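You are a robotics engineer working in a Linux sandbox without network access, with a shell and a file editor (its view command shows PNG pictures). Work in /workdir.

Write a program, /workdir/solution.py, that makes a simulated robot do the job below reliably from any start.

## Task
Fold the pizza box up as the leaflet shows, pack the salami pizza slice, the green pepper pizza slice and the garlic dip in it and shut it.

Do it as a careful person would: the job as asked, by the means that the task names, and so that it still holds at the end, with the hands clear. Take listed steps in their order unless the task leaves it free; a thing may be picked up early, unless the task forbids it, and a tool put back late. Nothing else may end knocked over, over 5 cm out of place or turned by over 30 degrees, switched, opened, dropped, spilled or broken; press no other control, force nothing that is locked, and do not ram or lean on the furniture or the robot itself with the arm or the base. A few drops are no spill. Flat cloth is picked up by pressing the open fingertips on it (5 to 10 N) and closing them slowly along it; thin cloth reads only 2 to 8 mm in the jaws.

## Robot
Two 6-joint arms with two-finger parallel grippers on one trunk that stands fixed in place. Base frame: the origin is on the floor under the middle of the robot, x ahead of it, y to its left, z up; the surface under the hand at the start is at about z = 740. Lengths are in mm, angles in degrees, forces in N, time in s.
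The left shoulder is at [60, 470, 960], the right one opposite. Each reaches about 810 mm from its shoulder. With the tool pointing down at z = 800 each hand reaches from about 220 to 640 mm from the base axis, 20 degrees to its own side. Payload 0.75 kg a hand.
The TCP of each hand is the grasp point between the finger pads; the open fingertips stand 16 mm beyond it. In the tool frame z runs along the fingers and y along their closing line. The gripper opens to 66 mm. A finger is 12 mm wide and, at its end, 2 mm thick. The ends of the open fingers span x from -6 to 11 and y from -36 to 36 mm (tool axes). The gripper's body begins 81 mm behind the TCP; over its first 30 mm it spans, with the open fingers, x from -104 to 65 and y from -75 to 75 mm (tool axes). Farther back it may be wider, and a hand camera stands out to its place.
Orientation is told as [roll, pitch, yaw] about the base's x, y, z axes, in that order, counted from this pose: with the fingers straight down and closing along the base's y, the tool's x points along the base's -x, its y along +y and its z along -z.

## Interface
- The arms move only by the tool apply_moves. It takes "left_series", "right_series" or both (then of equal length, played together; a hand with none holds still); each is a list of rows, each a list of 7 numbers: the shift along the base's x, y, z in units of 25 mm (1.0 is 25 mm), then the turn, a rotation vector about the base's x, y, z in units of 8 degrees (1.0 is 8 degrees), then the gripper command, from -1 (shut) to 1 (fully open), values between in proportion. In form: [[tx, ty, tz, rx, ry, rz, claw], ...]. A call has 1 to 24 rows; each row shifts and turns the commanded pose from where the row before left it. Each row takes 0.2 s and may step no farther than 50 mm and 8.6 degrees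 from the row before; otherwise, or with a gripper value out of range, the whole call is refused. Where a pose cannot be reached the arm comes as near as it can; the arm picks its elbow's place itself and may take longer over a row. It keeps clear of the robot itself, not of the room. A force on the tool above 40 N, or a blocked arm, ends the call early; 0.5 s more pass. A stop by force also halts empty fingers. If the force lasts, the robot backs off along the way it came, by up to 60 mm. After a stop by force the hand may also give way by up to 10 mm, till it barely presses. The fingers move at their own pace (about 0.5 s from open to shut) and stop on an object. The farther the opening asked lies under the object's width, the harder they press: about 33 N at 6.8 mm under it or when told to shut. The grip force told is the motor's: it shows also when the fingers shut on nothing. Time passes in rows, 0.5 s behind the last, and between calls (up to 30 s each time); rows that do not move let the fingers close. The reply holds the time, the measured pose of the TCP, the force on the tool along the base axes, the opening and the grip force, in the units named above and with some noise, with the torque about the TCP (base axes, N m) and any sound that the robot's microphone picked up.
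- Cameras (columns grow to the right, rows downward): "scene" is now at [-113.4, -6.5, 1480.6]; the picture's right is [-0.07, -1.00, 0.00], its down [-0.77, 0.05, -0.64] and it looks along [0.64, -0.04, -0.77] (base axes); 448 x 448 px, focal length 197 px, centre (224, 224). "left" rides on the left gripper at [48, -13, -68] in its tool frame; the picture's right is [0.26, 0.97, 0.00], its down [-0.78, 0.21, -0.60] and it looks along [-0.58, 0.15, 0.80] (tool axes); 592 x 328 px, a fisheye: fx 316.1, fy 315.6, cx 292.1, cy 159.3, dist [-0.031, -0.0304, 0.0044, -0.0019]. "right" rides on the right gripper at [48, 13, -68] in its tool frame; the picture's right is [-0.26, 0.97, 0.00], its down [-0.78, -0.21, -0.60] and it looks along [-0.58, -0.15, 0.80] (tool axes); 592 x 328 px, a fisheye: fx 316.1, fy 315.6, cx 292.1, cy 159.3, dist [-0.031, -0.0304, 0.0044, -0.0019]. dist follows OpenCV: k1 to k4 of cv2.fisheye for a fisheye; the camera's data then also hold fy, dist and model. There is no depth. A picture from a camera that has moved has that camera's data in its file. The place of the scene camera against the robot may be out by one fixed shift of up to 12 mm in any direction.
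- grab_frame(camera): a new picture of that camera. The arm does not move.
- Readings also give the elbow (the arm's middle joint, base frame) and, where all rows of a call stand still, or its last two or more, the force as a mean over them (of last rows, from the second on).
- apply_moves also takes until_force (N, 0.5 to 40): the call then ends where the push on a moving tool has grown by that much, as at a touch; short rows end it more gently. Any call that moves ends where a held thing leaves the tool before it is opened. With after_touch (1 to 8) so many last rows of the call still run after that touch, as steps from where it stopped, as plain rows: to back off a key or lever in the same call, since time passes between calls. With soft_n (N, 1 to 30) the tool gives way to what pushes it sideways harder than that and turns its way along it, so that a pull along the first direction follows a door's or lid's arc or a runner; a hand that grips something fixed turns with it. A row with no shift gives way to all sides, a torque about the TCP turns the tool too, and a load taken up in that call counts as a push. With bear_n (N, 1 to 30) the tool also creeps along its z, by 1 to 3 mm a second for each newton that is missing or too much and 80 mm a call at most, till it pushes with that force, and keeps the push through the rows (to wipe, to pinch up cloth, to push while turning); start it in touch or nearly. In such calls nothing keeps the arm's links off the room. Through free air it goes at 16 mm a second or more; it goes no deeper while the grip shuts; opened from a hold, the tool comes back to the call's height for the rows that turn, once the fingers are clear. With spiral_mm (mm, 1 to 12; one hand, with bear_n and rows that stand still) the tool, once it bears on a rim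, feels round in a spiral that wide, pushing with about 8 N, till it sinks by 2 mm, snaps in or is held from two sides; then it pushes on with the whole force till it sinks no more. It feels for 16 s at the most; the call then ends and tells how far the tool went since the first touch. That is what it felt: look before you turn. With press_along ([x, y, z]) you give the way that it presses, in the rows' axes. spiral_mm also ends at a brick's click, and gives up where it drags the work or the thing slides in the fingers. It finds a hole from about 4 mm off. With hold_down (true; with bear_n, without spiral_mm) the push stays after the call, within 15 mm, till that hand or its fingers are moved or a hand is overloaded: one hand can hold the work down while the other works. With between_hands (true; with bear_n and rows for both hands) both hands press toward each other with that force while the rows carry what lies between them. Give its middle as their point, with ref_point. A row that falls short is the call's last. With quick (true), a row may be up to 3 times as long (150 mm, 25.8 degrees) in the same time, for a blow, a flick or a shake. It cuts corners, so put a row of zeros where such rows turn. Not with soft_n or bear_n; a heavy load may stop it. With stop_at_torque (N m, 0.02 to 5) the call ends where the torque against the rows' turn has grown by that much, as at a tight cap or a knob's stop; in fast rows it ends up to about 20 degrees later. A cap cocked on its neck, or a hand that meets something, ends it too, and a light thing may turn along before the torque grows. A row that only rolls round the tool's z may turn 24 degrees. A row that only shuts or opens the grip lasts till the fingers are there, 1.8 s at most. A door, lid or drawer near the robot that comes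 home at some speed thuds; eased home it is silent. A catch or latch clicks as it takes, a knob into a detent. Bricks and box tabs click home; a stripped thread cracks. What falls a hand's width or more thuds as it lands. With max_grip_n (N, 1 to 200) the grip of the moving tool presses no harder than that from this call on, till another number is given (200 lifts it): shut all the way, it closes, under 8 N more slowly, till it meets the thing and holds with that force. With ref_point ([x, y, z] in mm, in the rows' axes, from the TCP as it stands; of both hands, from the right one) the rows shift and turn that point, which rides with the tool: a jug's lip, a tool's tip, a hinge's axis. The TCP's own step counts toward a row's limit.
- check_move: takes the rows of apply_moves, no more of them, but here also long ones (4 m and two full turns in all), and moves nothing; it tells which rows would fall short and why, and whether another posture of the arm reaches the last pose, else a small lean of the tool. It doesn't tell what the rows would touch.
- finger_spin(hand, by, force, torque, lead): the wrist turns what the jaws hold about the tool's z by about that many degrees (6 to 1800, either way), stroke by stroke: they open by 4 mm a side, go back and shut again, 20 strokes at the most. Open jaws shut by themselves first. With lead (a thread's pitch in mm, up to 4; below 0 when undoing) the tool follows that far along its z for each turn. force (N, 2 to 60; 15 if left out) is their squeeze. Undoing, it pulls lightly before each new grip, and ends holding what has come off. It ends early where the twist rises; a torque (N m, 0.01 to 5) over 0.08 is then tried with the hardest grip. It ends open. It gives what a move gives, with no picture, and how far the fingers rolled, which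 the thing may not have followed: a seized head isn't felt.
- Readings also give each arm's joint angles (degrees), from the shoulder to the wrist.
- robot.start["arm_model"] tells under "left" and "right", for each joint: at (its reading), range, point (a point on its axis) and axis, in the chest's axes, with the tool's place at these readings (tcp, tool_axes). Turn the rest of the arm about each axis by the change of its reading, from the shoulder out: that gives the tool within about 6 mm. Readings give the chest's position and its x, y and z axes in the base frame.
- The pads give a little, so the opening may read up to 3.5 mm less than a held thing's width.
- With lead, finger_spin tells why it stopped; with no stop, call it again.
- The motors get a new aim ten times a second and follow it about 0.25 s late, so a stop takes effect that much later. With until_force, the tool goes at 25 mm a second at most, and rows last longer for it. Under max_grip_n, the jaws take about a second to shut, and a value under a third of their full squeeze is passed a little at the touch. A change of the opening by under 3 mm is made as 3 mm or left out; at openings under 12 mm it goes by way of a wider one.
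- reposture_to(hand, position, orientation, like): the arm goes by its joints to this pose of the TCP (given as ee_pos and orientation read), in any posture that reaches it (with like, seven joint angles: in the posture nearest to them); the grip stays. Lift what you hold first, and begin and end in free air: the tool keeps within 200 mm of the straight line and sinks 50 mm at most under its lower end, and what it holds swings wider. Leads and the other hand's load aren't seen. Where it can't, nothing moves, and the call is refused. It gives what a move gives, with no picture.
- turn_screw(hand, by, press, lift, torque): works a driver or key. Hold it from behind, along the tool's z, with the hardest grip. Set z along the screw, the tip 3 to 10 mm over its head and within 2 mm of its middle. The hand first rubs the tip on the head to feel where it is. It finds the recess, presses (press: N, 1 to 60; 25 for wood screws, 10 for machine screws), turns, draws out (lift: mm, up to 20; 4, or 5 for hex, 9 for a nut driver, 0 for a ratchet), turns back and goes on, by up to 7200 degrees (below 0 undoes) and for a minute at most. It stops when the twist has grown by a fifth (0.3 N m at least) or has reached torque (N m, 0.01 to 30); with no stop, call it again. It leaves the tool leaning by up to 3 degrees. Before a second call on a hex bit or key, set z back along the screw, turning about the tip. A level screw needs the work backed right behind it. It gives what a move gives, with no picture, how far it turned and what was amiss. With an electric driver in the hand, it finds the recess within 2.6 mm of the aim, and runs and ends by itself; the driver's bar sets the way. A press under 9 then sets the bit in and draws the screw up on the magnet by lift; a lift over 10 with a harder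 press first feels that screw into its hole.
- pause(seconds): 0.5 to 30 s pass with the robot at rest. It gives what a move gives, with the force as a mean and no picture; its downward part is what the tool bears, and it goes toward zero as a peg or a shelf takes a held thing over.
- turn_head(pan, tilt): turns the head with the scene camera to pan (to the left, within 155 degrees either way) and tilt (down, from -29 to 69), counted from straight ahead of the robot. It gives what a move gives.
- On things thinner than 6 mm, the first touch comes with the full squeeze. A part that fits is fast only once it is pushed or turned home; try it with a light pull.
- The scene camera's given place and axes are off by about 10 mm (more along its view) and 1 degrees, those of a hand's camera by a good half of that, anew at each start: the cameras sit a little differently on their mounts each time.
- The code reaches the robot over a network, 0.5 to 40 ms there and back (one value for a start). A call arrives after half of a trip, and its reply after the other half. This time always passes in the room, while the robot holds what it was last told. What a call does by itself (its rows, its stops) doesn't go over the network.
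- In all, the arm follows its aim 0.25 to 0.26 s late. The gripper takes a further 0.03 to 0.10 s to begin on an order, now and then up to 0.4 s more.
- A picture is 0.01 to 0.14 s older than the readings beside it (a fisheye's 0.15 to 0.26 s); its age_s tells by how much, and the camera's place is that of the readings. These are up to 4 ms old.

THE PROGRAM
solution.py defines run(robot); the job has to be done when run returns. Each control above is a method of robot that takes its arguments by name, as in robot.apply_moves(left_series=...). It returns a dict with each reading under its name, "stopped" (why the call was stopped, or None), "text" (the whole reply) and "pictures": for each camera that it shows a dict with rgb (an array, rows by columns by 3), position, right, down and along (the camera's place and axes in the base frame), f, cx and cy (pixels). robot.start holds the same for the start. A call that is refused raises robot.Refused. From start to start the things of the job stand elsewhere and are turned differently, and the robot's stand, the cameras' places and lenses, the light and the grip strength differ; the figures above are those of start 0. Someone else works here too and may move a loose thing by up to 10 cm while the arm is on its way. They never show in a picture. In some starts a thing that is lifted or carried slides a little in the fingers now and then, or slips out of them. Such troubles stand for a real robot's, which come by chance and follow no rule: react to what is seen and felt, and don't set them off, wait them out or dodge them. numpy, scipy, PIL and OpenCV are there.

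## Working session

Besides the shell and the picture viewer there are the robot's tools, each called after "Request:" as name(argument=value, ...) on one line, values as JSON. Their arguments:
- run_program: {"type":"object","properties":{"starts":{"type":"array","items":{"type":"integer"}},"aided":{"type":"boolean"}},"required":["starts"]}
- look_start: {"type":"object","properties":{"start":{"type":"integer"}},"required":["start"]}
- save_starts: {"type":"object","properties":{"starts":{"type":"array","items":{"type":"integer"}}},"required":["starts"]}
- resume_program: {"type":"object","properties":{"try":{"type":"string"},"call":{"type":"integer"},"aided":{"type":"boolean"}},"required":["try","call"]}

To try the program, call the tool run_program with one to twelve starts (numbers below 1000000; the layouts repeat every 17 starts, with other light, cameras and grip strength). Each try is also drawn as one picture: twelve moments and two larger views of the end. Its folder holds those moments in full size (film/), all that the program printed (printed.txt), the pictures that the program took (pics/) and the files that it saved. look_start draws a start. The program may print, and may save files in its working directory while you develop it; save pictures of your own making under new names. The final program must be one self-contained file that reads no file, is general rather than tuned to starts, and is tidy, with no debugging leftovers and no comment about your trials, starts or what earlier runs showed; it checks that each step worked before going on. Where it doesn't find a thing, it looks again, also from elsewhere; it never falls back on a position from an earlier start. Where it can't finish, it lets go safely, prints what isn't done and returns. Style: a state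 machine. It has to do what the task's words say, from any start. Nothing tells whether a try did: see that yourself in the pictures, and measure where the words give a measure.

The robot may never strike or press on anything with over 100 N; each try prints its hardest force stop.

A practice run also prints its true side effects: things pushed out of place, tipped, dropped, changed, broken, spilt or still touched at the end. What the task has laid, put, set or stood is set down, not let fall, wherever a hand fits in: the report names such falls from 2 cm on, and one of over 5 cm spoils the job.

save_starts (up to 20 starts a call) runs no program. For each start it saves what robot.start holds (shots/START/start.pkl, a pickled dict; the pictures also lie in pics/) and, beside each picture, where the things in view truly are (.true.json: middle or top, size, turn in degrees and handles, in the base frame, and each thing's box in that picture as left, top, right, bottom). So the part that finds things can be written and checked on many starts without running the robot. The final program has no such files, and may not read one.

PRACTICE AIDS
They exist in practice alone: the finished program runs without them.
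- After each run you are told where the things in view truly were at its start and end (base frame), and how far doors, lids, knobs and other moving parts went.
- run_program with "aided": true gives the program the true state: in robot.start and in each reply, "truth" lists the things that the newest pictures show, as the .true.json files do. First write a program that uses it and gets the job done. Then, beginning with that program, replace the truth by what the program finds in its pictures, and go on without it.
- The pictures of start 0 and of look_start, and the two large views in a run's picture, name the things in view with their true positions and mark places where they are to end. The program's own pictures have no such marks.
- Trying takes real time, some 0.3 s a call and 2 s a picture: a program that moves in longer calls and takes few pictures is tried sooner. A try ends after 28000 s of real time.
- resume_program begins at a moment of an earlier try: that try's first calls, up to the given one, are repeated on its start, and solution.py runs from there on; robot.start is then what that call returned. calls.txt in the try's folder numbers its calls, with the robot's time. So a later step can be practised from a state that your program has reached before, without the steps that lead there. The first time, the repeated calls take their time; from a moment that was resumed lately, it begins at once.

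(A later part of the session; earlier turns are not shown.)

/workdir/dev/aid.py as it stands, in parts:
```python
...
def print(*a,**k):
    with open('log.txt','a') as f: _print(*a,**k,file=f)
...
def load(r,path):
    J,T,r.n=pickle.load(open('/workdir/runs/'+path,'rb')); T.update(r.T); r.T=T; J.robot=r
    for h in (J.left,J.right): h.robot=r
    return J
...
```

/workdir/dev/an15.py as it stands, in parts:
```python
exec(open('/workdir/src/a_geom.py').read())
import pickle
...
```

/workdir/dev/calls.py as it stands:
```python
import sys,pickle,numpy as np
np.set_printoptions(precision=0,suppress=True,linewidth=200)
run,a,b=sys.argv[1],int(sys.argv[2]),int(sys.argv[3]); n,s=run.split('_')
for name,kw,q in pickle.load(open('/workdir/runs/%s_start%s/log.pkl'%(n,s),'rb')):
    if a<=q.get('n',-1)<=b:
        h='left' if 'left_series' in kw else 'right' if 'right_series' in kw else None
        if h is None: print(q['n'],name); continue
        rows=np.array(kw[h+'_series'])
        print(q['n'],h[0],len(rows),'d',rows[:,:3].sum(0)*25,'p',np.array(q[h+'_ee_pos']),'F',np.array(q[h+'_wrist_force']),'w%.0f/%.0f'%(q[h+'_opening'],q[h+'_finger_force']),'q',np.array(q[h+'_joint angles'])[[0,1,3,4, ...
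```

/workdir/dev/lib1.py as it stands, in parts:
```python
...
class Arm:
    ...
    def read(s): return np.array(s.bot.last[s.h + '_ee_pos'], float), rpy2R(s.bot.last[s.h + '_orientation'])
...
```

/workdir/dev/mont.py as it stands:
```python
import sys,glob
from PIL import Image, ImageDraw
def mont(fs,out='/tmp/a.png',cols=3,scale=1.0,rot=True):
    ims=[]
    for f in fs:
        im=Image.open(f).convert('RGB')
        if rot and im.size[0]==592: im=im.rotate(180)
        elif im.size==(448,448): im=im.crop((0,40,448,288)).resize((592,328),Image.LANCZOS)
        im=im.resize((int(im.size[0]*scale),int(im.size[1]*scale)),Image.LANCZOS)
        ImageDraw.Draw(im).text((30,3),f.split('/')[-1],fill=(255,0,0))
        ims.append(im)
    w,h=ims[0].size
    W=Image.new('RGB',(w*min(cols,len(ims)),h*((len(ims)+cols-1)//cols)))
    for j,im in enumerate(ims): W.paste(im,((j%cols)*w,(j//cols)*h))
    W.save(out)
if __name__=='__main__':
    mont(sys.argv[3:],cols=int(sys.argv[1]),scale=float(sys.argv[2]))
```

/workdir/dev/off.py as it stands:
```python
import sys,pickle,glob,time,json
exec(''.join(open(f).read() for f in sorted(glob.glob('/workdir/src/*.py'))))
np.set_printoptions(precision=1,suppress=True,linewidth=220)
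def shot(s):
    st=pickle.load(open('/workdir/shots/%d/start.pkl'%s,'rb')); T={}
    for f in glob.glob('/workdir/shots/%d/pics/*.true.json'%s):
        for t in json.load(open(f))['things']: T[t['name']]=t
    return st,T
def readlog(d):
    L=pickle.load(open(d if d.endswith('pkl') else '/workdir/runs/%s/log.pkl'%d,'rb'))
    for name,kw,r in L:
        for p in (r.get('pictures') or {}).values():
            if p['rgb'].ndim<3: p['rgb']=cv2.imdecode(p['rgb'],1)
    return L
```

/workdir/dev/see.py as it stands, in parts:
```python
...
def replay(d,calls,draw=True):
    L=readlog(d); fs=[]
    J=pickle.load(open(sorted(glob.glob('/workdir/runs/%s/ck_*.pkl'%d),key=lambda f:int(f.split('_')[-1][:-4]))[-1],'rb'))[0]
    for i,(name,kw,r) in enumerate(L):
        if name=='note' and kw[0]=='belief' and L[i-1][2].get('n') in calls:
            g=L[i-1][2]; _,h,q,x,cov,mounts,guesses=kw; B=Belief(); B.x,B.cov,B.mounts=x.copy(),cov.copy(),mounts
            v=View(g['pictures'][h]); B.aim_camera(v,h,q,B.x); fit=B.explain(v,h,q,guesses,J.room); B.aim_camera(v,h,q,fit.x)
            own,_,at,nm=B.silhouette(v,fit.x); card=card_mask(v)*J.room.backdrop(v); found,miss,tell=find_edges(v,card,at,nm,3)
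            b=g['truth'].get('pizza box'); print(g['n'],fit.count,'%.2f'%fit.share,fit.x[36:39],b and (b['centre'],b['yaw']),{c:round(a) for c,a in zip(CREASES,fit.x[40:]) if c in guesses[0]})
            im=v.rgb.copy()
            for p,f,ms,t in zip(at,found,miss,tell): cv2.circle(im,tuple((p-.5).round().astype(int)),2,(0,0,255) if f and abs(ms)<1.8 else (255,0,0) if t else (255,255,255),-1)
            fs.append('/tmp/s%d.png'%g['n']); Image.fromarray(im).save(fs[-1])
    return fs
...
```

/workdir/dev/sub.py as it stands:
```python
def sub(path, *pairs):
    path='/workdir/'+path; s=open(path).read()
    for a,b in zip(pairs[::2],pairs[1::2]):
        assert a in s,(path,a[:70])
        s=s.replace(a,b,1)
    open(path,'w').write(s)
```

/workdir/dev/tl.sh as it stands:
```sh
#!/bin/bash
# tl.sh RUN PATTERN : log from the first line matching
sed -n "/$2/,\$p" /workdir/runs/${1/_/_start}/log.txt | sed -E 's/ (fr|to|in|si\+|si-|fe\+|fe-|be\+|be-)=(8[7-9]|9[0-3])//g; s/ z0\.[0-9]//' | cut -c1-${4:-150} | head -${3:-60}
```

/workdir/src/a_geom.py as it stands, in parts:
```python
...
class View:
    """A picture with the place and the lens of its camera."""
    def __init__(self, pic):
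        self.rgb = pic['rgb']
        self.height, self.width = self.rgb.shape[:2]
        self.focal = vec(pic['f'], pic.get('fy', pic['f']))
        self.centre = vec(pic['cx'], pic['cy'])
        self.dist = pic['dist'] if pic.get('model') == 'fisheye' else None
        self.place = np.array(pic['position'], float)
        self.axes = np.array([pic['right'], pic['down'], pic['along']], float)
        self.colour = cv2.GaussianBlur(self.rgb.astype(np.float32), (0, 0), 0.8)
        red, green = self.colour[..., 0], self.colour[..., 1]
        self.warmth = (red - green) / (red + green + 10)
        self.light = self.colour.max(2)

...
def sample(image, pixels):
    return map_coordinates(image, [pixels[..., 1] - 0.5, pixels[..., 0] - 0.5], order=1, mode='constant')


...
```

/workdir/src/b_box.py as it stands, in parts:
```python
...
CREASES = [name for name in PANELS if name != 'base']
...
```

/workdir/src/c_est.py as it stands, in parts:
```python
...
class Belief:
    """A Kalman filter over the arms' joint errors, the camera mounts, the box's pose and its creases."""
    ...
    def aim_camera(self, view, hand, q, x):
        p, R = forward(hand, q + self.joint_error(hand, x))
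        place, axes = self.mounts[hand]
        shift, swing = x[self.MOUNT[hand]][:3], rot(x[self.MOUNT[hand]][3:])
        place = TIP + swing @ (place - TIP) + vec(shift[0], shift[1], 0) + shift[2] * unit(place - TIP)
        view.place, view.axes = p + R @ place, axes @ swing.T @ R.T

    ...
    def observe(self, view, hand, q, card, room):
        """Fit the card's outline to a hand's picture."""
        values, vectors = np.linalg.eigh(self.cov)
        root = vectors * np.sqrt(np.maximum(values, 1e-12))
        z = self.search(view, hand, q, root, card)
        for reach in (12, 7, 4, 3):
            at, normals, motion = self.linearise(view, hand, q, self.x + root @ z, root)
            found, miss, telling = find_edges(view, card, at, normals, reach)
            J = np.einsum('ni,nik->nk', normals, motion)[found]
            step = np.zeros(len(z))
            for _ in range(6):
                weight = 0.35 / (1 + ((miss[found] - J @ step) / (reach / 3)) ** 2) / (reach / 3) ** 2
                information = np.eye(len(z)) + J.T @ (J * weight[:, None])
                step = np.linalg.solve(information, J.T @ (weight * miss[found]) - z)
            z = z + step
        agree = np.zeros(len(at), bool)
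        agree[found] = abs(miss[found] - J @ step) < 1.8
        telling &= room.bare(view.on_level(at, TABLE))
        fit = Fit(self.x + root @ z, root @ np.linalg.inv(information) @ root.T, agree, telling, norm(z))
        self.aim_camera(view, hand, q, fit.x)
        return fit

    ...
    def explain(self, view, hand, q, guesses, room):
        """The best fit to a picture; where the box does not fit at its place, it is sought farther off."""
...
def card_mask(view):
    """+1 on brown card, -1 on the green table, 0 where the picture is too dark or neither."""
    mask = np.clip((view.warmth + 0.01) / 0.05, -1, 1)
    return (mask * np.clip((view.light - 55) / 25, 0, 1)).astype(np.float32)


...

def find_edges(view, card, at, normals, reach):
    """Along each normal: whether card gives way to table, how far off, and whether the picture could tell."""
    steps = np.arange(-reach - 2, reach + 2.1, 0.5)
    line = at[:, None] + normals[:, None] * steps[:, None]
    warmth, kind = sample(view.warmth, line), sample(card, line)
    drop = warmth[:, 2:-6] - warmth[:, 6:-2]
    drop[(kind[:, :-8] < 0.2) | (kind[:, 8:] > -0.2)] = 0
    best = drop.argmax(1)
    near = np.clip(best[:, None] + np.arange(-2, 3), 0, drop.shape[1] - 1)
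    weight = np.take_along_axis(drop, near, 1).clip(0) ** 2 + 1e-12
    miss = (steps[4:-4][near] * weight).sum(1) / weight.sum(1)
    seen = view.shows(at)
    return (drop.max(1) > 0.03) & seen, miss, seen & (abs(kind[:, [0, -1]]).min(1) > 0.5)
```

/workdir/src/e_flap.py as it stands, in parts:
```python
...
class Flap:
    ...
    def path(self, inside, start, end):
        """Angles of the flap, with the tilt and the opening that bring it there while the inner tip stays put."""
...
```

```bash
cd /workdir && f(){ sed -n '/== raise_front/,/== crease_lid/p' runs/070_start$1/log.txt | grep -vE 'under|STOP' | sed -E 's/ (si\+|si-|be\+|be-)=[0-9]+//g; s/ [0-9]+,-?[0-9]+,74[0-9] y-?[0-9]+ t0//; s/ (fe\+|fe-)=(8[89]|9[0-4])//g; s/ n[0-9]+ [01]\.[0-9]+ s[0-9.]+ at [-0-9,]+//' | tail -n +${3:-6} | head -$2 | cut -c1-130; }; echo 41; f 41 60; echo 50; f 50 24; echo 47; f 47 24
```

```text
41
  #226 bent p-1,-147,37 F3,-8,3 w31/2 to=68 in=12
  #232 raised p2,-70,69 F4,-7,4 w30/0 fr=70 to=70 in=9
 #236 look l off 2,0,-0.6 z0.3 fr=33~2(32) to=34~5(35) in=1~5(1)
== roll_front CK 236 t=470 fr=32 to=35
  #238 up p3,-57,45 F6,-5,6 w44/0 fr=87 to=95 in=12
  #239 down p2,-65,19 F5,-9,4 w30/2 fr=89 to=97 in=53
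  #240 in68 p3,-69,20 F-3,6,2 w22/19 fr=90 to=97 in=60
  #241 in82 p3,-73,22 F-3,4,2 w21/19 fr=90 to=96 in=60
  #242 in94 p2,-76,23 F-2,2,3 w19/20 fr=89 to=96 in=64
  #243 in104 p3,-79,24 F-1,2,4 w18/18 fr=89 to=96 in=64
  #244 again86 p0,-72,22 F11,-16,11 w21/23 fr=90 to=95 in=63
  #245 again96 p1,-76,23 F0,-1,9 w19/19 fr=90 to=91 in=68
  #246 again104 p1,-79,24 F2,-3,12 w18/16 fr=89 to=91 in=70
  #247 again86 p-1,-71,20 F8,-14,9 w21/22 fr=90 to=90 in=69
  #248 again96 p-1,-77,21 F-0,-2,10 w16/20 fr=90 to=78 in=88
  #249 again104 p-1,-80,21 F1,-3,11 w15/17 fr=89 to=77 in=92
  #250 home p-1,-80,20 F3,-6,9 w15/18 fr=89 to=77 in=92
  #251 home p-1,-78,18 F-1,-3,17 w16/21 fr=90 to=73 in=96
 #255 look l off 0,0,0.5 z0.3 fr=82~3(90) to=80~7(70) in=100~7(109)
== lock_front CK 255 t=502 fr=90 to=70 in=109
 #273 look l off -0,0,0.3 z0.3 fr=83~3(90) to=80~7(70) in=100~7(108)
== roll_front CK 273 t=531 fr=90 to=70 in=108
== lock_front CK 273 t=531 fr=90 to=70 in=108
 #289 look l off -0,-0,0.4 z0.3 fr=83~3(90) to=80~7(70) in=100~7(107)
== roll_front CK 289 t=557 fr=90 to=70 in=107
== lock_front CK 289 t=557 fr=90 to=70 in=107
 #307 look l off -0,-0,0.7 z0.3 fr=83~2(90) to=80~7(70) in=100~7(106)
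== roll_front CK 307 t=586 fr=90 to=70 in=106
== lock_front CK 307 t=586 fr=90 to=70 in=106
 #322 look l off 1,-1,0.4 z0.3 fr=51~2(52) to=51~5(52) in=54~5(64)
== roll_front CK 322 t=612 fr=52 to=52 in=64
  #325 up p5,-95,36 F8,-8,1 w66/1 fr=88 to=50 in=60
  #327 down p5,-83,17 F0,-1,-1 w30/1 fr=88 to=64 in=92
  #329 in68 p3,-88,17 F-3,2,1 w16/4 fr=89 to=72 in=100
  #331 in82 p2,-90,16 F-0,0,2 w8/23 fr=90 to=72 in=108
  #332 in94 p2,-83,16 F-3,2,1 w9/11 fr=90 to=73 in=107
  #333 in104 p2,-85,16 F-4,6,-0 w9/23 fr=90 to=73 in=108
  #334 home p2,-85,15 F5,-10,11 w8/23 fr=90 to=79 in=101
#335 heard: click, click
  #335 home p2,-84,13 F-0,-1,15 w10/15 fr=90 to=80 in=101
 #339 look l off -0,-1,0.4 z0.3 fr=82~3(90) to=80~7(79) in=100~7(100)
== lock_front CK 339 t=639 fr=90 to=79 in=100
== crease_lid CK 345 t=654 fr=89 to=84 in=95
50
  #235 bent p-1,-145,39 F4,-8,3 w30/1 to=73 in=12
  #241 raised p2,-72,69 F3,-6,4 w30/0 fr=67 to=74 in=9
 #245 look l off 11,-1,0.5 z0.2 fr=31~2(30) to=36~5(37) in=1~5(1)
== roll_front CK 245 t=492 fr=30 to=37
  #247 up p5,-57,46 F5,-5,7 w44/1 fr=86 to=94 in=13
  #248 down p3,-66,21 F7,-12,7 w30/4 fr=89 to=98 in=50
  #249 in68 p3,-72,22 F-3,4,2 w21/24 fr=90 to=92 in=66
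  #250 in82 p3,-75,23 F-1,1,2 w17/20 fr=90 to=83 in=80
  #251 in94 p3,-79,25 F-0,-1,4 w14/28 fr=90 to=74 in=95
  #252 in104 p3,-84,25 F1,-0,8 w10/21 fr=90 to=70 in=109
  #253 home p3,-84,24 F9,-15,17 w9/20 fr=90 to=69 in=110
  #254 home p2,-83,22 F7,-12,23 w10/28 fr=90 to=72 in=108
 #258 look l off 11,-3,1.1 z0.2 fr=88~2(90) to=80~7(70) in=100~7(108)
== lock_front CK 258 t=517 fr=90 to=70 in=108
 #274 look l off 11,-4,0.1 z0.2 fr=89~2(90) to=80~7(70) in=100~7(107)
== roll_front CK 274 t=544 fr=90 to=70 in=107
== lock_front CK 274 t=544 fr=90 to=70 in=107
 #289 look l off 11,-3,0.2 z0.2 fr=88~2(90) to=80~7(70) in=100~7(106)
== roll_front CK 289 t=570 fr=90 to=70 in=106
== lock_front CK 289 t=570 fr=90 to=70 in=106
 #308 look l off 12,-3,0.5 z0.1 fr=89~2(90) to=80~7(70) in=100~7(106)
== roll_front CK 308 t=599 fr=90 to=70 in=106
== lock_front CK 308 t=599 fr=90 to=70 in=106
 #326 look l off 11,-3,0.7 z0.2 fr=48~2(50) to=53~5(51) in=55~5(63) fe+=97~1(88)
47
  #254 bent p-1,-146,39 F2,-9,4 w30/1 to=70 in=12
  #259 raised p0,-72,70 F2,-7,4 w30/0 fr=67 to=72 in=9
 #263 look l off 2,-1,0.3 z0.2 fr=31~1(30) to=34~4(36) in=1~5(1)
== roll_front CK 263 t=532 fr=30 to=36
  #265 up p4,-57,47 F4,-8,8 w44/0 fr=84 to=93 in=14 fe-=95
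  #266 down p-0,-66,24 F5,-14,6 w28/1 fr=89 to=97 in=52
  #267 in68 p-0,-71,26 F-5,7,3 w20/25 fr=90 to=96 in=61
  #268 in82 p-0,-73,27 F-4,6,3 w19/20 fr=90 to=96 in=61
  #269 in94 p-0,-76,29 F-2,4,4 w18/18 fr=90 to=96 in=62
  #270 in104 p-1,-80,30 F-2,2,6 w16/25 fr=89 to=95 in=65
  #271 again86 p-1,-73,27 F5,-14,12 w19/23 fr=90 to=93 in=65
  #272 again96 p-1,-76,29 F1,-1,11 w18/19 fr=90 to=93 in=65
  #273 again104 p-1,-78,31 F1,-3,13 w17/18 fr=90 to=93 in=65
  #274 again86 p-0,-71,23 F2,-6,8 w20/25 fr=90 to=93 in=65
  #275 again96 p-0,-76,24 F-1,-1,10 w16/24 fr=90 to=79 in=85
  #276 again104 p-0,-81,25 F1,-3,11 w13/16 fr=89 to=75 in=95
  #277 home p-1,-80,24 F3,-8,11 w14/18 fr=89 to=75 in=95
  #278 home p-0,-78,22 F0,-4,19 w15/20 fr=90 to=72 in=98
 #282 look l off 2,-1,-0.1 z0.2 fr=51~1(52) to=51~5(54) in=54~5(55)
== roll_front CK 282 t=564 fr=52 to=54 in=55
  #284 up p2,-95,37 F5,-10,3 w66/0 fr=90 to=54 in=55
  #285 down p1,-69,20 F6,-13,5 w29/1 fr=88 to=70 in=88
  #286 in68 p0,-73,18 F-6,10,-1 w16/7 fr=90 to=73 in=97
  #287 in82 p0,-77,20 F-5,7,-1 w11/9 fr=90 to=69 in=108
```

```bash
cd /workdir && dev/tl.sh 070_51 'raise_front CK 249' 22 170; echo; dev/tl.sh 070_62 'raise_front CK 228' 8 170;  dev/tl.sh 070_62 'crease wing+ CK 331' 24 170; python3 dev/calls.py 070_62 258 264; python3 dev/see.py 070_51:299,314
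```

```text
== raise_front CK 249 t=498 423,-291,742 y0 t0 si-=84
 #253 look r n74 0.96 s1.3 at 422,-290,1 off 0,-1,0.9 
 #263 look r n73 1.00 s1.2 at 452,-94,164 off -0,3,0.3 
 #266 look r n63 0.94 s0.5 at 452,-95,164 off -0,2,0.3 
 #270 look l n82 0.96 s1.2 at 453,-98,164 off 1,-1,0.2 
  #282 under p1,-186,5 F-3,-1,-1 w30/0 455,-100,761 y163 t10 si-=84
  #287 bent p7,-137,35 F7,-8,3 w30/2 451,-107,742 y164 t0 to=74 in=12 si-=84
  #295 raised p11,-61,65 F5,-6,4 w30/0 450,-109,741 y164 t0 fr=79 to=74 in=8 si-=84
 #299 look l n57 0.97 s1.3 at 451,-109,164 off 1,-0,0.3 fr=35~1(35) to=34~4(36) in=2~5(1)
== roll_front CK 299 t=594 450,-109,741 y164 t0 fr=35 to=36 si-=84
  #304 up p5,-55,43 F8,-5,5 w44/1 450,-109,741 y164 t0 to=97 in=13 fe-=95
roll_front: the left hand cannot reach [468. -33. 781.]
 #314 look r n39 0.49 s3.0 at 381,-340,-16 off -63,-221,179.6 fr=85~3(90) to=80~7(92) in=100~7(7)
roll_front: the box does not look as it should
 #322 look r n34 0.48 s2.4 at 371,-332,-21 off -73,-213,175.2 fr=85~3(90) to=80~7(92) in=100~7(1)
roll_front: the box does not look as it should
 #330 look r n34 0.47 s2.3 at 373,-332,-20 off -71,-213,175.9 fr=86~3(90) to=80~7(92) in=100~7(1)
roll_front: the box does not look as it should
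 #338 look r n33 0.43 s2.6 at 375,-338,-18 off -69,-219,178.2 fr=86~3(90) to=80~7(92) in=100~7(1)
roll_front: the box does not look as it should
Not done: the step "roll_front" did not work, and what follows it is left.
END t=669 real=837 444,-119,741 y164 t0

== raise_front CK 228 t=459 417,-290,742 y0 t0 be+=94 si-=85
 #232 look r n74 1.00 s1.1 at 420,-289,1 off 3,0,0.8 
 #245 look r n80 0.99 s0.5 at 435,-50,173 off 3,2,0.1 
 #248 look r n72 1.00 s0.6 at 435,-52,173 off 3,0,0.1 
 #252 look l n75 0.99 s1.3 at 436,-55,173 off 4,-3,-0.0 
#263 STOP stopped in row 4 (left hand): the force on the tool passed its limit at 40 N (the readings
raise_front: stopped in row 4 (left hand): the force on the tool passed its limit at 40 N (the readings are from after the stop); the commanded pose is now the measured o
 #272 look r n90 0.99 s0.9 at 439,-56,173 off 3,-0,0.6 fr=2~2(1) to=-1~5(0) in=-1~5(1)
== crease wing+ CK 331 t=644 431,-70,741 y173 t0 to=80 in=98
 #334 look r n82 0.94 s1.2 at 432,-70,173 off 3,2,0.2~1(80)~1(98)
 #347 look r n75 0.94 s0.8 at 432,-70,195 off 2,2,0.1~1(80)~1(98)
 #351 look l n83 1.00 s0.6 at 433,-72,195 off 3,0,-0.1~1(80)~1(98)
 #359 look r n44 1.00 s0.6 at 432,-72,194 off 2,0,-0.5~1(80)~1(98)
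  #362 wing+ edge i-28,8 o37,0 F3,10 w66/0 a-0
  #363 wing+ pinch i-25,3 o41,-1 F16,8 w66/0 a-0
  #364 wing+ t-0 i-22,2 o40,1 F22,12 w61/16 a4
  #365 wing+ top i-15,3 o19,34 F22,16 w46/10 a57
 #369 look r n33 0.97 s1.9 at 433,-70,196 off 3,1,-0.4~1(80)~1(98) wi+=28~8(26)
 #372 look r n45 0.96 s1.4 at 431,-72,196 off 1,-1,0.3~1(80)~1(98) wi+=28~8(26)
 #375 look r n50 1.00 s0.3 at 430,-72,196 off 0,-1,0.4~1(80)~1(98) wi+=28~8(26)
 #378 look r n41 0.98 s0.4 at 430,-73,196 off -0,-2,0.4~1(80)~1(98) wi+=28~8(26)
 #381 look r n41 0.98 s0.5 at 429,-73,196 off -1,-2,0.4~1(80)~1(98) wi+=28~8(26)
 #384 look r n49 1.00 s0.6 at 430,-73,197 off -0,-2,0.6~1(80)~1(98) wi+=28~8(26)
 #387 look r n47 1.00 s0.2 at 430,-73,197 off -0,-2,0.6~1(80)~1(98) wi+=28~8(26)
 #390 look r n41 1.00 s0.5 at 429,-73,197 off -1,-2,0.5~1(80)~1(98) wi+=28~8(26)
 #393 look r n42 1.00 s0.2 at 429,-73,197 off -1,-2,0.6~1(80)~1(98) wi+=28~8(26)
 #396 look r n47 1.00 s0.2 at 429,-74,197 off -1,-3,0.6~1(80)~1(98) wi+=28~8(26)
 #399 look r n47 1.00 s0.4 at 429,-74,197 off -1,-3,0.7~1(80)~1(98) wi+=28~8(26)
 #402 look r n43 1.00 s0.3 at 429,-74,197 off -1,-3,0.7~1(80)~1(98) wi+=28~8(26)
 #405 look r n47 1.00 s0.2 at 428,-74,197 off -2,-3,0.7~1(80)~1(98) wi+=28~8(26)
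crease_lid: the wing+ does not stay up
 #415 look r n93 1.00 s0.9 at 428,-70,-163 off 2,0,-0.1~1(80)~1(98) wi+=28~8(26)
258 r 3 d [12.  2. 37.] p [353. -86. 818.] F [-5. -6.  1.] w2/28 q [ 50.  39.  79.   8.  68. -36.]
259 l 1 d [  1.  -5. -13.] p [452. 142. 763.] F [-6.  5.  4.] w30/0 q [ 32.  38. 104.  67.  24. -33.]
260 l 1 d [ 0. -1. -2.] p [453. 140. 763.] F [-6.  6.  7.] w30/0 q [ 32.  38. 104.  69.  24. -35.]
261 l 1 d [-1.  1. -2.] p [454. 140. 763.] F [-3.  3. 10.] w30/0 q [ 32.  38. 104.  68.  24. -34.]
262 l 1 d [-7.  3. -6.] p [453. 140. 763.] F [1. 1. 9.] w30/0 q [ 32.  38. 104.  67.  24. -34.]
263 l 4 d [  6. -24.  20.] p [453. 133. 764.] F [ 4. -4. -0.] w30/1 q [ 32.  38. 102.  65.  24. -30.]
264 r 2 d [0. 0. 0.] p [354. -87. 818.] F [1. 0. 0.] w14/0 q [ 49.  39.  79.   8.  68. -36.]
299 58 0.98 [ 450.9 -109.6  164.3] ([450.0, -109.0, 741.0], 164.0) {'front': 35, 'top': 34, 'inner': 2}
314 39 0.49 [ 380.6 -340.1  -16.4] ([444.0, -119.0, 741.0], 164.0) {'front': 85, 'top': 80, 'inner': 100}
```

View /tmp/a.png

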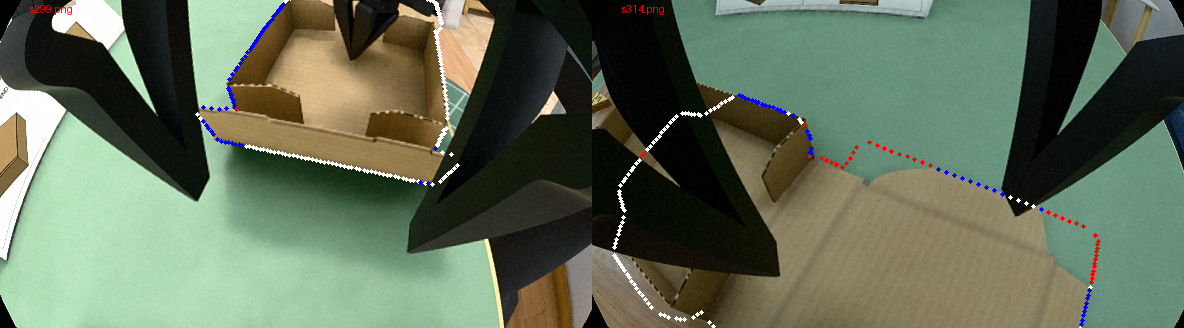

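```bash
cd /workdir && python3 dev/see.py 070_62:359,369,372,415; cat dev/off.py
```

```text
359 44 0.98 [432.1 -71.6 194.5] ([430.0, -72.0, 741.0], -165.0) {}
369 33 0.97 [432.5 -70.2 195.5] ([430.0, -71.0, 741.0], -164.0) {'wing+': 28}
372 47 0.96 [430.5 -71.9 196.3] ([430.0, -71.0, 741.0], -164.0) {'wing+': 28}
415 93 1.00 [ 428.   -69.6 -163.1] ([426.0, -70.0, 742.0], -163.0) {'wing+': 28}
import sys,pickle,glob,time,json
exec(''.join(open(f).read() for f in sorted(glob.glob('/workdir/src/*.py'))))
np.set_printoptions(precision=1,suppress=True,linewidth=220)
def shot(s):
    st=pickle.load(open('/workdir/shots/%d/start.pkl'%s,'rb')); T={}
    for f in glob.glob('/workdir/shots/%d/pics/*.true.json'%s):
        for t in json.load(open(f))['things']: T[t['name']]=t
    return st,T
def readlog(d):
    L=pickle.load(open(d if d.endswith('pkl') else '/workdir/runs/%s/log.pkl'%d,'rb'))
    for name,kw,r in L:
        for p in (r.get('pictures') or {}).values():
            if p['rgb'].ndim<3: p['rgb']=cv2.imdecode(p['rgb'],1)
    return L
```

View /tmp/a.png

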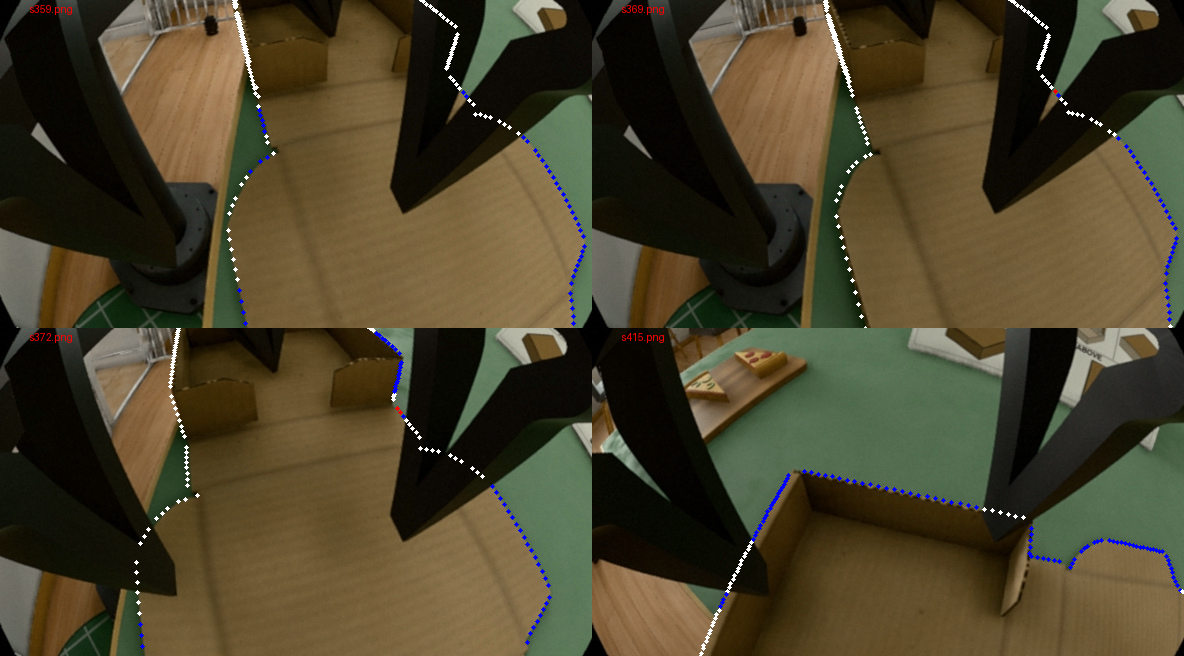

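```bash
cd /workdir && cat > /tmp/b.py <<'E'
exec(open('/workdir/dev/see.py').read().split("if __name__")[0])
for d in sorted(glob.glob('/workdir/runs/070_start*'))+sorted(glob.glob('/workdir/runs/069_start*')):
    L=pickle.load(open(d+'/log.pkl','rb')); o=d[-11:]
    for h in ('left','right'):
        P=[r['pictures'][h] for n,k,r in L if h in (r.get('pictures') or {}) and r[h+'_opening']>65][1::3]
        V=np.array([cv2.GaussianBlur(cv2.imdecode(p['rgb'],1),(0,0),.8).max(2) for p in P]); m=cv2.erode((np.median(V,0)<50).astype(np.uint8),np.ones((9,9)))>0
        b=np.array([np.percentile(v[~m],75) for v in V])
        o+=' | %s p75 %3.0f..%3.0f..%3.0f finger %2.0f %2.0f %2.0f'%(h[0],b.min(),np.median(b),b.max(),*np.percentile(V[:,m],(50,90,98)))
    print(o)
E
python3 /tmp/b.py
```

```text
Traceback (most recent call last):
  File "/tmp/b.py", line 5, in <module>
    P=[r['pictures'][h] for n,k,r in L if h in (r.get('pictures') or {}) and r[h+'_opening']>65][1::3]
                                                                             ~^^^^^^^^^^^^^^
KeyError: 'left_opening'
```

```bash
cd /workdir && sed -i "s/ and r\[h+'_opening'\]>65//" /tmp/b.py && python3 /tmp/b.py
```

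```text
070_start41 | l p75 156..171..177 finger 18 37 154 | r p75 151..161..194 finger 19 31 40
070_start43 | l p75 137..152..184 finger 14 29 53 | r p75 152..173..189 finger 17 29 38
070_start46 | l p75 175..184..202 finger 21 40 116 | r p75 160..189..211 finger 22 35 42
070_start47 | l p75 195..221..234 finger 28 56 152 | r p75 179..209..233 finger 26 44 67
070_start48 | l p75 164..179..190 finger 26 48 123 | r p75 156..172..210 finger 25 39 49
070_start49 | l p75 183..189..210 finger 20 37 76 | r p75 152..170..188 finger 18 31 42
070_start50 | l p75 149..175..190 finger 25 42 147 | r p75 153..171..183 finger 18 30 42
070_start51 | l p75 236..242..247 finger 27 39 45 | r p75 124..145..167 finger 11 23 36
070_start52 | l p75 165..170..201 finger 17 35 103 | r p75 158..176..202 finger 17 30 39
070_start53 | l p75 175..186..206 finger 24 43 128 | r p75 133..149..166 finger 14 22 37
070_start55 | l p75 115..132..143 finger 17 47 119 | r p75 137..155..185 finger 21 46 78
070_start62 | l p75  96..102..109 finger 13 36 76 | r p75 110..120..136 finger 13 35 115
069_start34 | l p75 159..171..182 finger 18 33 114 | r p75 150..167..183 finger 15 24 40
069_start35 | l p75 162..189..196 finger 22 45 124 | r p75 142..161..185 finger 15 31 47
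069_start36 | l p75 167..171..178 finger 16 36 150 | r p75 163..173..185 finger 17 29 41
069_start37 | l p75 153..161..168 finger 15 28 45 | r p75 169..193..212 finger 20 33 43
069_start38 | l p75 149..162..181 finger 15 41 152 | r p75 159..180..214 finger 21 39 55
069_start39 | l p75 170..179..202 finger 23 46 116 | r p75 171..196..220 finger 25 42 61
069_start40 | l p75 156..161..169 finger 18 39 94 | r p75 153..169..196 finger 21 32 48
069_start42 | l p75 149..168..174 finger 19 35 74 | r p75 165..181..208 finger 23 36 46
069_start44 | l p75 173..182..192 finger 21 36 65 | r p75 213..228..254 finger 23 36 47
069_start45 | l p75 164..170..186 finger 19 35 58 | r p75 154..168..185 finger 19 30 37
```

```bash
cd /workdir && python3 - <<'E'
import sys; sys.path.insert(0,'dev')
from sub import sub
sub('src/a_geom.py',
"""        self.colour = cv2.GaussianBlur(self.rgb.astype(np.float32), (0, 0), 0.8)
""",
"""        gain = float(np.clip(180 / (np.percentile(self.rgb.max(2), 82) + 1), 0.9, 3))
        self.colour = cv2.GaussianBlur(self.rgb.astype(np.float32), (0, 0), 0.8) * gain
""")
E
sed -i "s/{c:round(a) for c,a in zip(CREASES,fit.x\[40:\]) if c in guesses\[0\]}/{c:'%.0f~%.1f'%(a,s) for c,a,s in zip(CREASES,fit.x[40:],np.diag(fit.cov)[40:]**.5) if c in guesses[0]}/" dev/see.py; python3 dev/see.py 070_62:359,369,372,415
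```

```text
359 50 0.98 [432.4 -71.6 194.5] ([430.0, -72.0, 741.0], -165.0) {}
369 48 1.00 [433.8 -70.1 196.1] ([430.0, -71.0, 741.0], -164.0) {'wing+': '27~5.0'}
372 66 0.99 [431.2 -70.2 196. ] ([430.0, -71.0, 741.0], -164.0) {'wing+': '27~5.9'}
415 92 1.00 [ 428.   -69.5 -163. ] ([426.0, -70.0, 742.0], -163.0) {'wing+': '28~8.0'}
```

View /tmp/a.png

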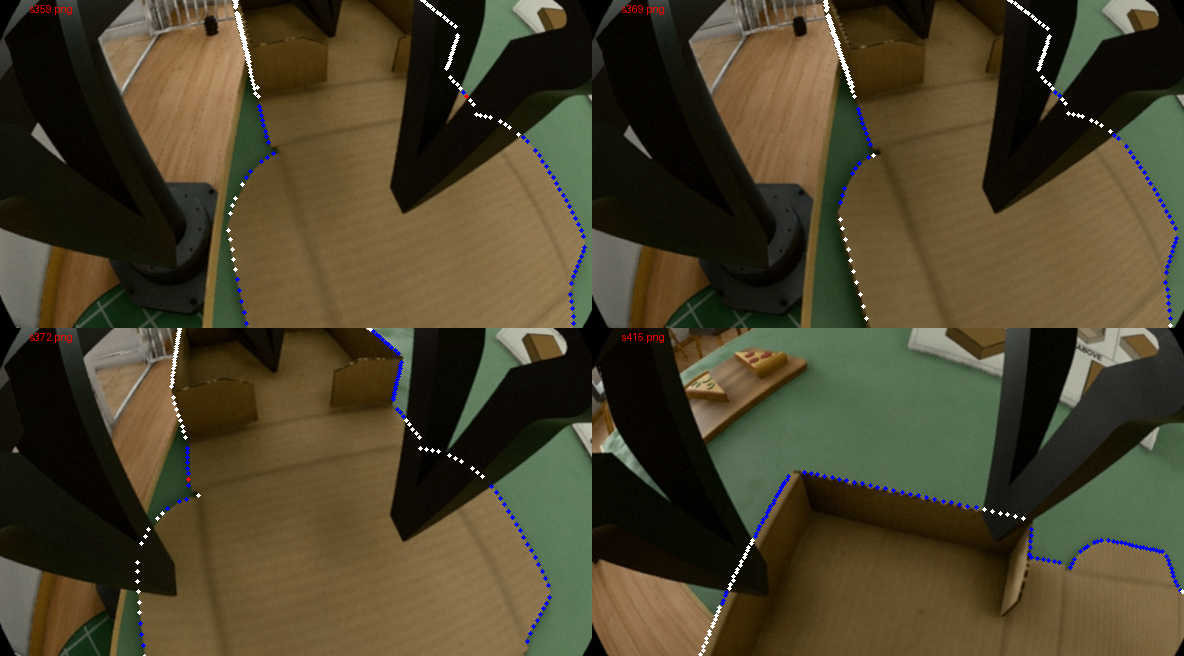

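```bash
cd /workdir && python3 - <<'E'
import sys; sys.path.insert(0,'dev')
from sub import sub
sub('src/c_est.py',
"found, miss, telling = find_edges(view, card, at, normals, reach)","found, miss, telling = find_edges(view, at, normals, reach)",
"def find_edges(view, card, at, normals, reach):","def find_edges(view, at, normals, reach):",
"sample(view.warmth, line), sample(card, line)","sample(view.warmth, line), sample(card_mask(view), line)")
sub('dev/see.py',"find_edges(v,card,at,nm,3)","find_edges(v,at,nm,3)")
E
cat > dev/regress.py <<'E'
exec(open('/workdir/dev/see.py').read().split("if __name__")[0])
import re
for d in sys.argv[1:]:
    d=d.replace('_','_start'); L=readlog(d); old={int(l.split()[0][1:]):l for l in open('/workdir/runs/%s/log.txt'%d) if l.startswith(' #') and ' look ' in l}
    J=pickle.load(open(sorted(glob.glob('/workdir/runs/%s/ck_*.pkl'%d),key=lambda f:int(f.split('_')[-1][:-4]))[-1],'rb'))[0]; S=[]
    for i,(name,kw,r) in enumerate(L):
        if name=='note' and kw[0]=='belief':
            g=L[i-1][2]; _,h,q,x,cov,mounts,guesses=kw
            if g['n']<14 or g['n']>400 and '62' in d or (guesses==[{}] and g['n']%3): continue
            B=Belief(); B.x,B.cov,B.mounts=x.copy(),cov.copy(),mounts
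            v=View(g['pictures'][h]); B.aim_camera(v,h,q,B.x); fit=B.explain(v,h,q,guesses,J.room); w=old[g['n']].split()
            eo=[abs(int(a)-int(b)) for a,b in re.findall(r'=(-?\d+)~\d+\((-?\d+)\)',old[g['n']])]
            en=[abs(fit.x[40+k]-g['truth'][c]['now']) for k,c in enumerate(CREASES) if c in g['truth'] and (c in guesses[0] or abs(fit.x[40+k]-g['truth'][c]['now'])>8)]
            S.append((int(w[3][1:]),fit.count,float(w[4]),fit.share,max(eo+[0]),max(en+[0])))
            if S[-1][5]>S[-1][4]+4 or fit.share<float(w[4])-.06: print(' worse',d,g['n'],np.array(S[-1]))
    print(d,len(S),' '.join('%.2f'%v for v in np.mean(S,0)))
E
(python3 dev/regress.py 070_62 070_51 070_53 069_44 &  python3 dev/regress.py 070_52 070_47 070_55; wait)
```

```text
 worse 070_start52 424 [71.  72.   0.9  0.9  4.   8.6]
070_start52 54 73.43 80.76 0.98 0.98 2.81 1.87
070_start47 50 107.08 109.28 0.99 0.99 3.78 3.46
 worse 070_start55 274 [ 74.  156.    1.    1.    1.    8.1]
 worse 070_start55 293 [ 94.  136.    0.9   1.   10.   14.1]
 worse 070_start55 416 [81.  91.   0.9  0.9  3.   8.8]
070_start55 51 98.31 108.73 0.99 0.98 3.06 2.25
 worse 070_start62 252 [75.  86.   1.   0.9  0.   0. ]
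 worse 070_start62 325 [ 51.  102.    1.    0.9   1.    6.7]
 worse 070_start62 375 [50.  64.   1.   0.9 10.   9.5]
 worse 070_start62 378 [41.  61.   1.   0.9 10.  10. ]
 worse 070_start62 381 [41.  60.   1.   0.8 10.   9.4]
 worse 070_start62 384 [49.  61.   1.   0.9 10.   9.4]
 worse 070_start62 387 [47.  59.   1.   0.9 10.   9.4]
 worse 070_start62 390 [41.  61.   1.   0.9 10.   9.4]
 worse 070_start62 393 [42.  62.   1.   0.9 10.   9.3]
 worse 070_start62 396 [47.  57.   1.   0.8 10.   9.3]
 worse 070_start62 399 [47.  58.   1.   0.9 10.   9.3]
070_start62 37 54.62 66.16 0.99 0.96 4.59 4.68
 worse 070_start51 221 [39.  48.   1.   0.9  6.   6. ]
 worse 070_start51 231 [42.  51.   1.   0.9  0.   0.4]
 worse 070_start51 322 [34.  34.   0.5  0.4 99.  98.7]
070_start51 26 55.54 64.46 0.91 0.90 16.77 5.43
070_start53 51 103.75 108.98 0.98 0.98 2.14 1.72
069_start44 51 106.31 108.80 0.99 0.99 3.06 1.69
```

```bash
cd /workdir && python3 dev/see.py 070_62:369,381,325 070_55:274,416 070_52:424; grep -E '#(274|416) look' runs/070_start55/log.txt; grep -E '#(424) look' runs/070_start52/log.txt
```

```text
325 102 0.94 [432.7 -71.3 173.3] ([431.0, -69.0, 741.0], 173.0) {'front': '83~2.3', 'top': '80~7.0', 'inner': '100~7.0'}
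369 51 1.00 [433.7 -70.  196. ] ([430.0, -71.0, 741.0], -164.0) {'wing+': '21~3.5'}
381 60 0.85 [429.8 -71.9 196.4] ([430.0, -71.0, 741.0], -164.0) {'wing+': '27~5.4'}
274 156 0.99 [364.2 -79.9 173. ] ([359.0, -83.0, 741.0], 174.0) {'front': '29~1.2', 'top': '30~2.6', 'inner': '9~2.5'}
416 91 0.92 [415.1 -16.4 172.8] ([406.0, -16.0, 741.0], 173.0) {'wing-': '4~4.0'}
424 72 0.89 [414.4 -17.5 173. ] ([422.0, -18.0, 741.0], 173.0) {'wing-': '6~4.0'}
 #274 look l n74 0.99 s1.3 at 365,-80,173 off 6,3,-1.0 z0.4 fr=29~1(29) to=36~5(36) in=2~5(1)
 #416 look r n81 0.90 s1.9 at 416,-17,173 off 10,-1,-0.2 z0.6 wi-=16~5(13)
 #424 look r n71 0.88 s1.7 at 414,-20,173 off -8,-2,-0.0 z0.3 wi-=18~6(14)
```

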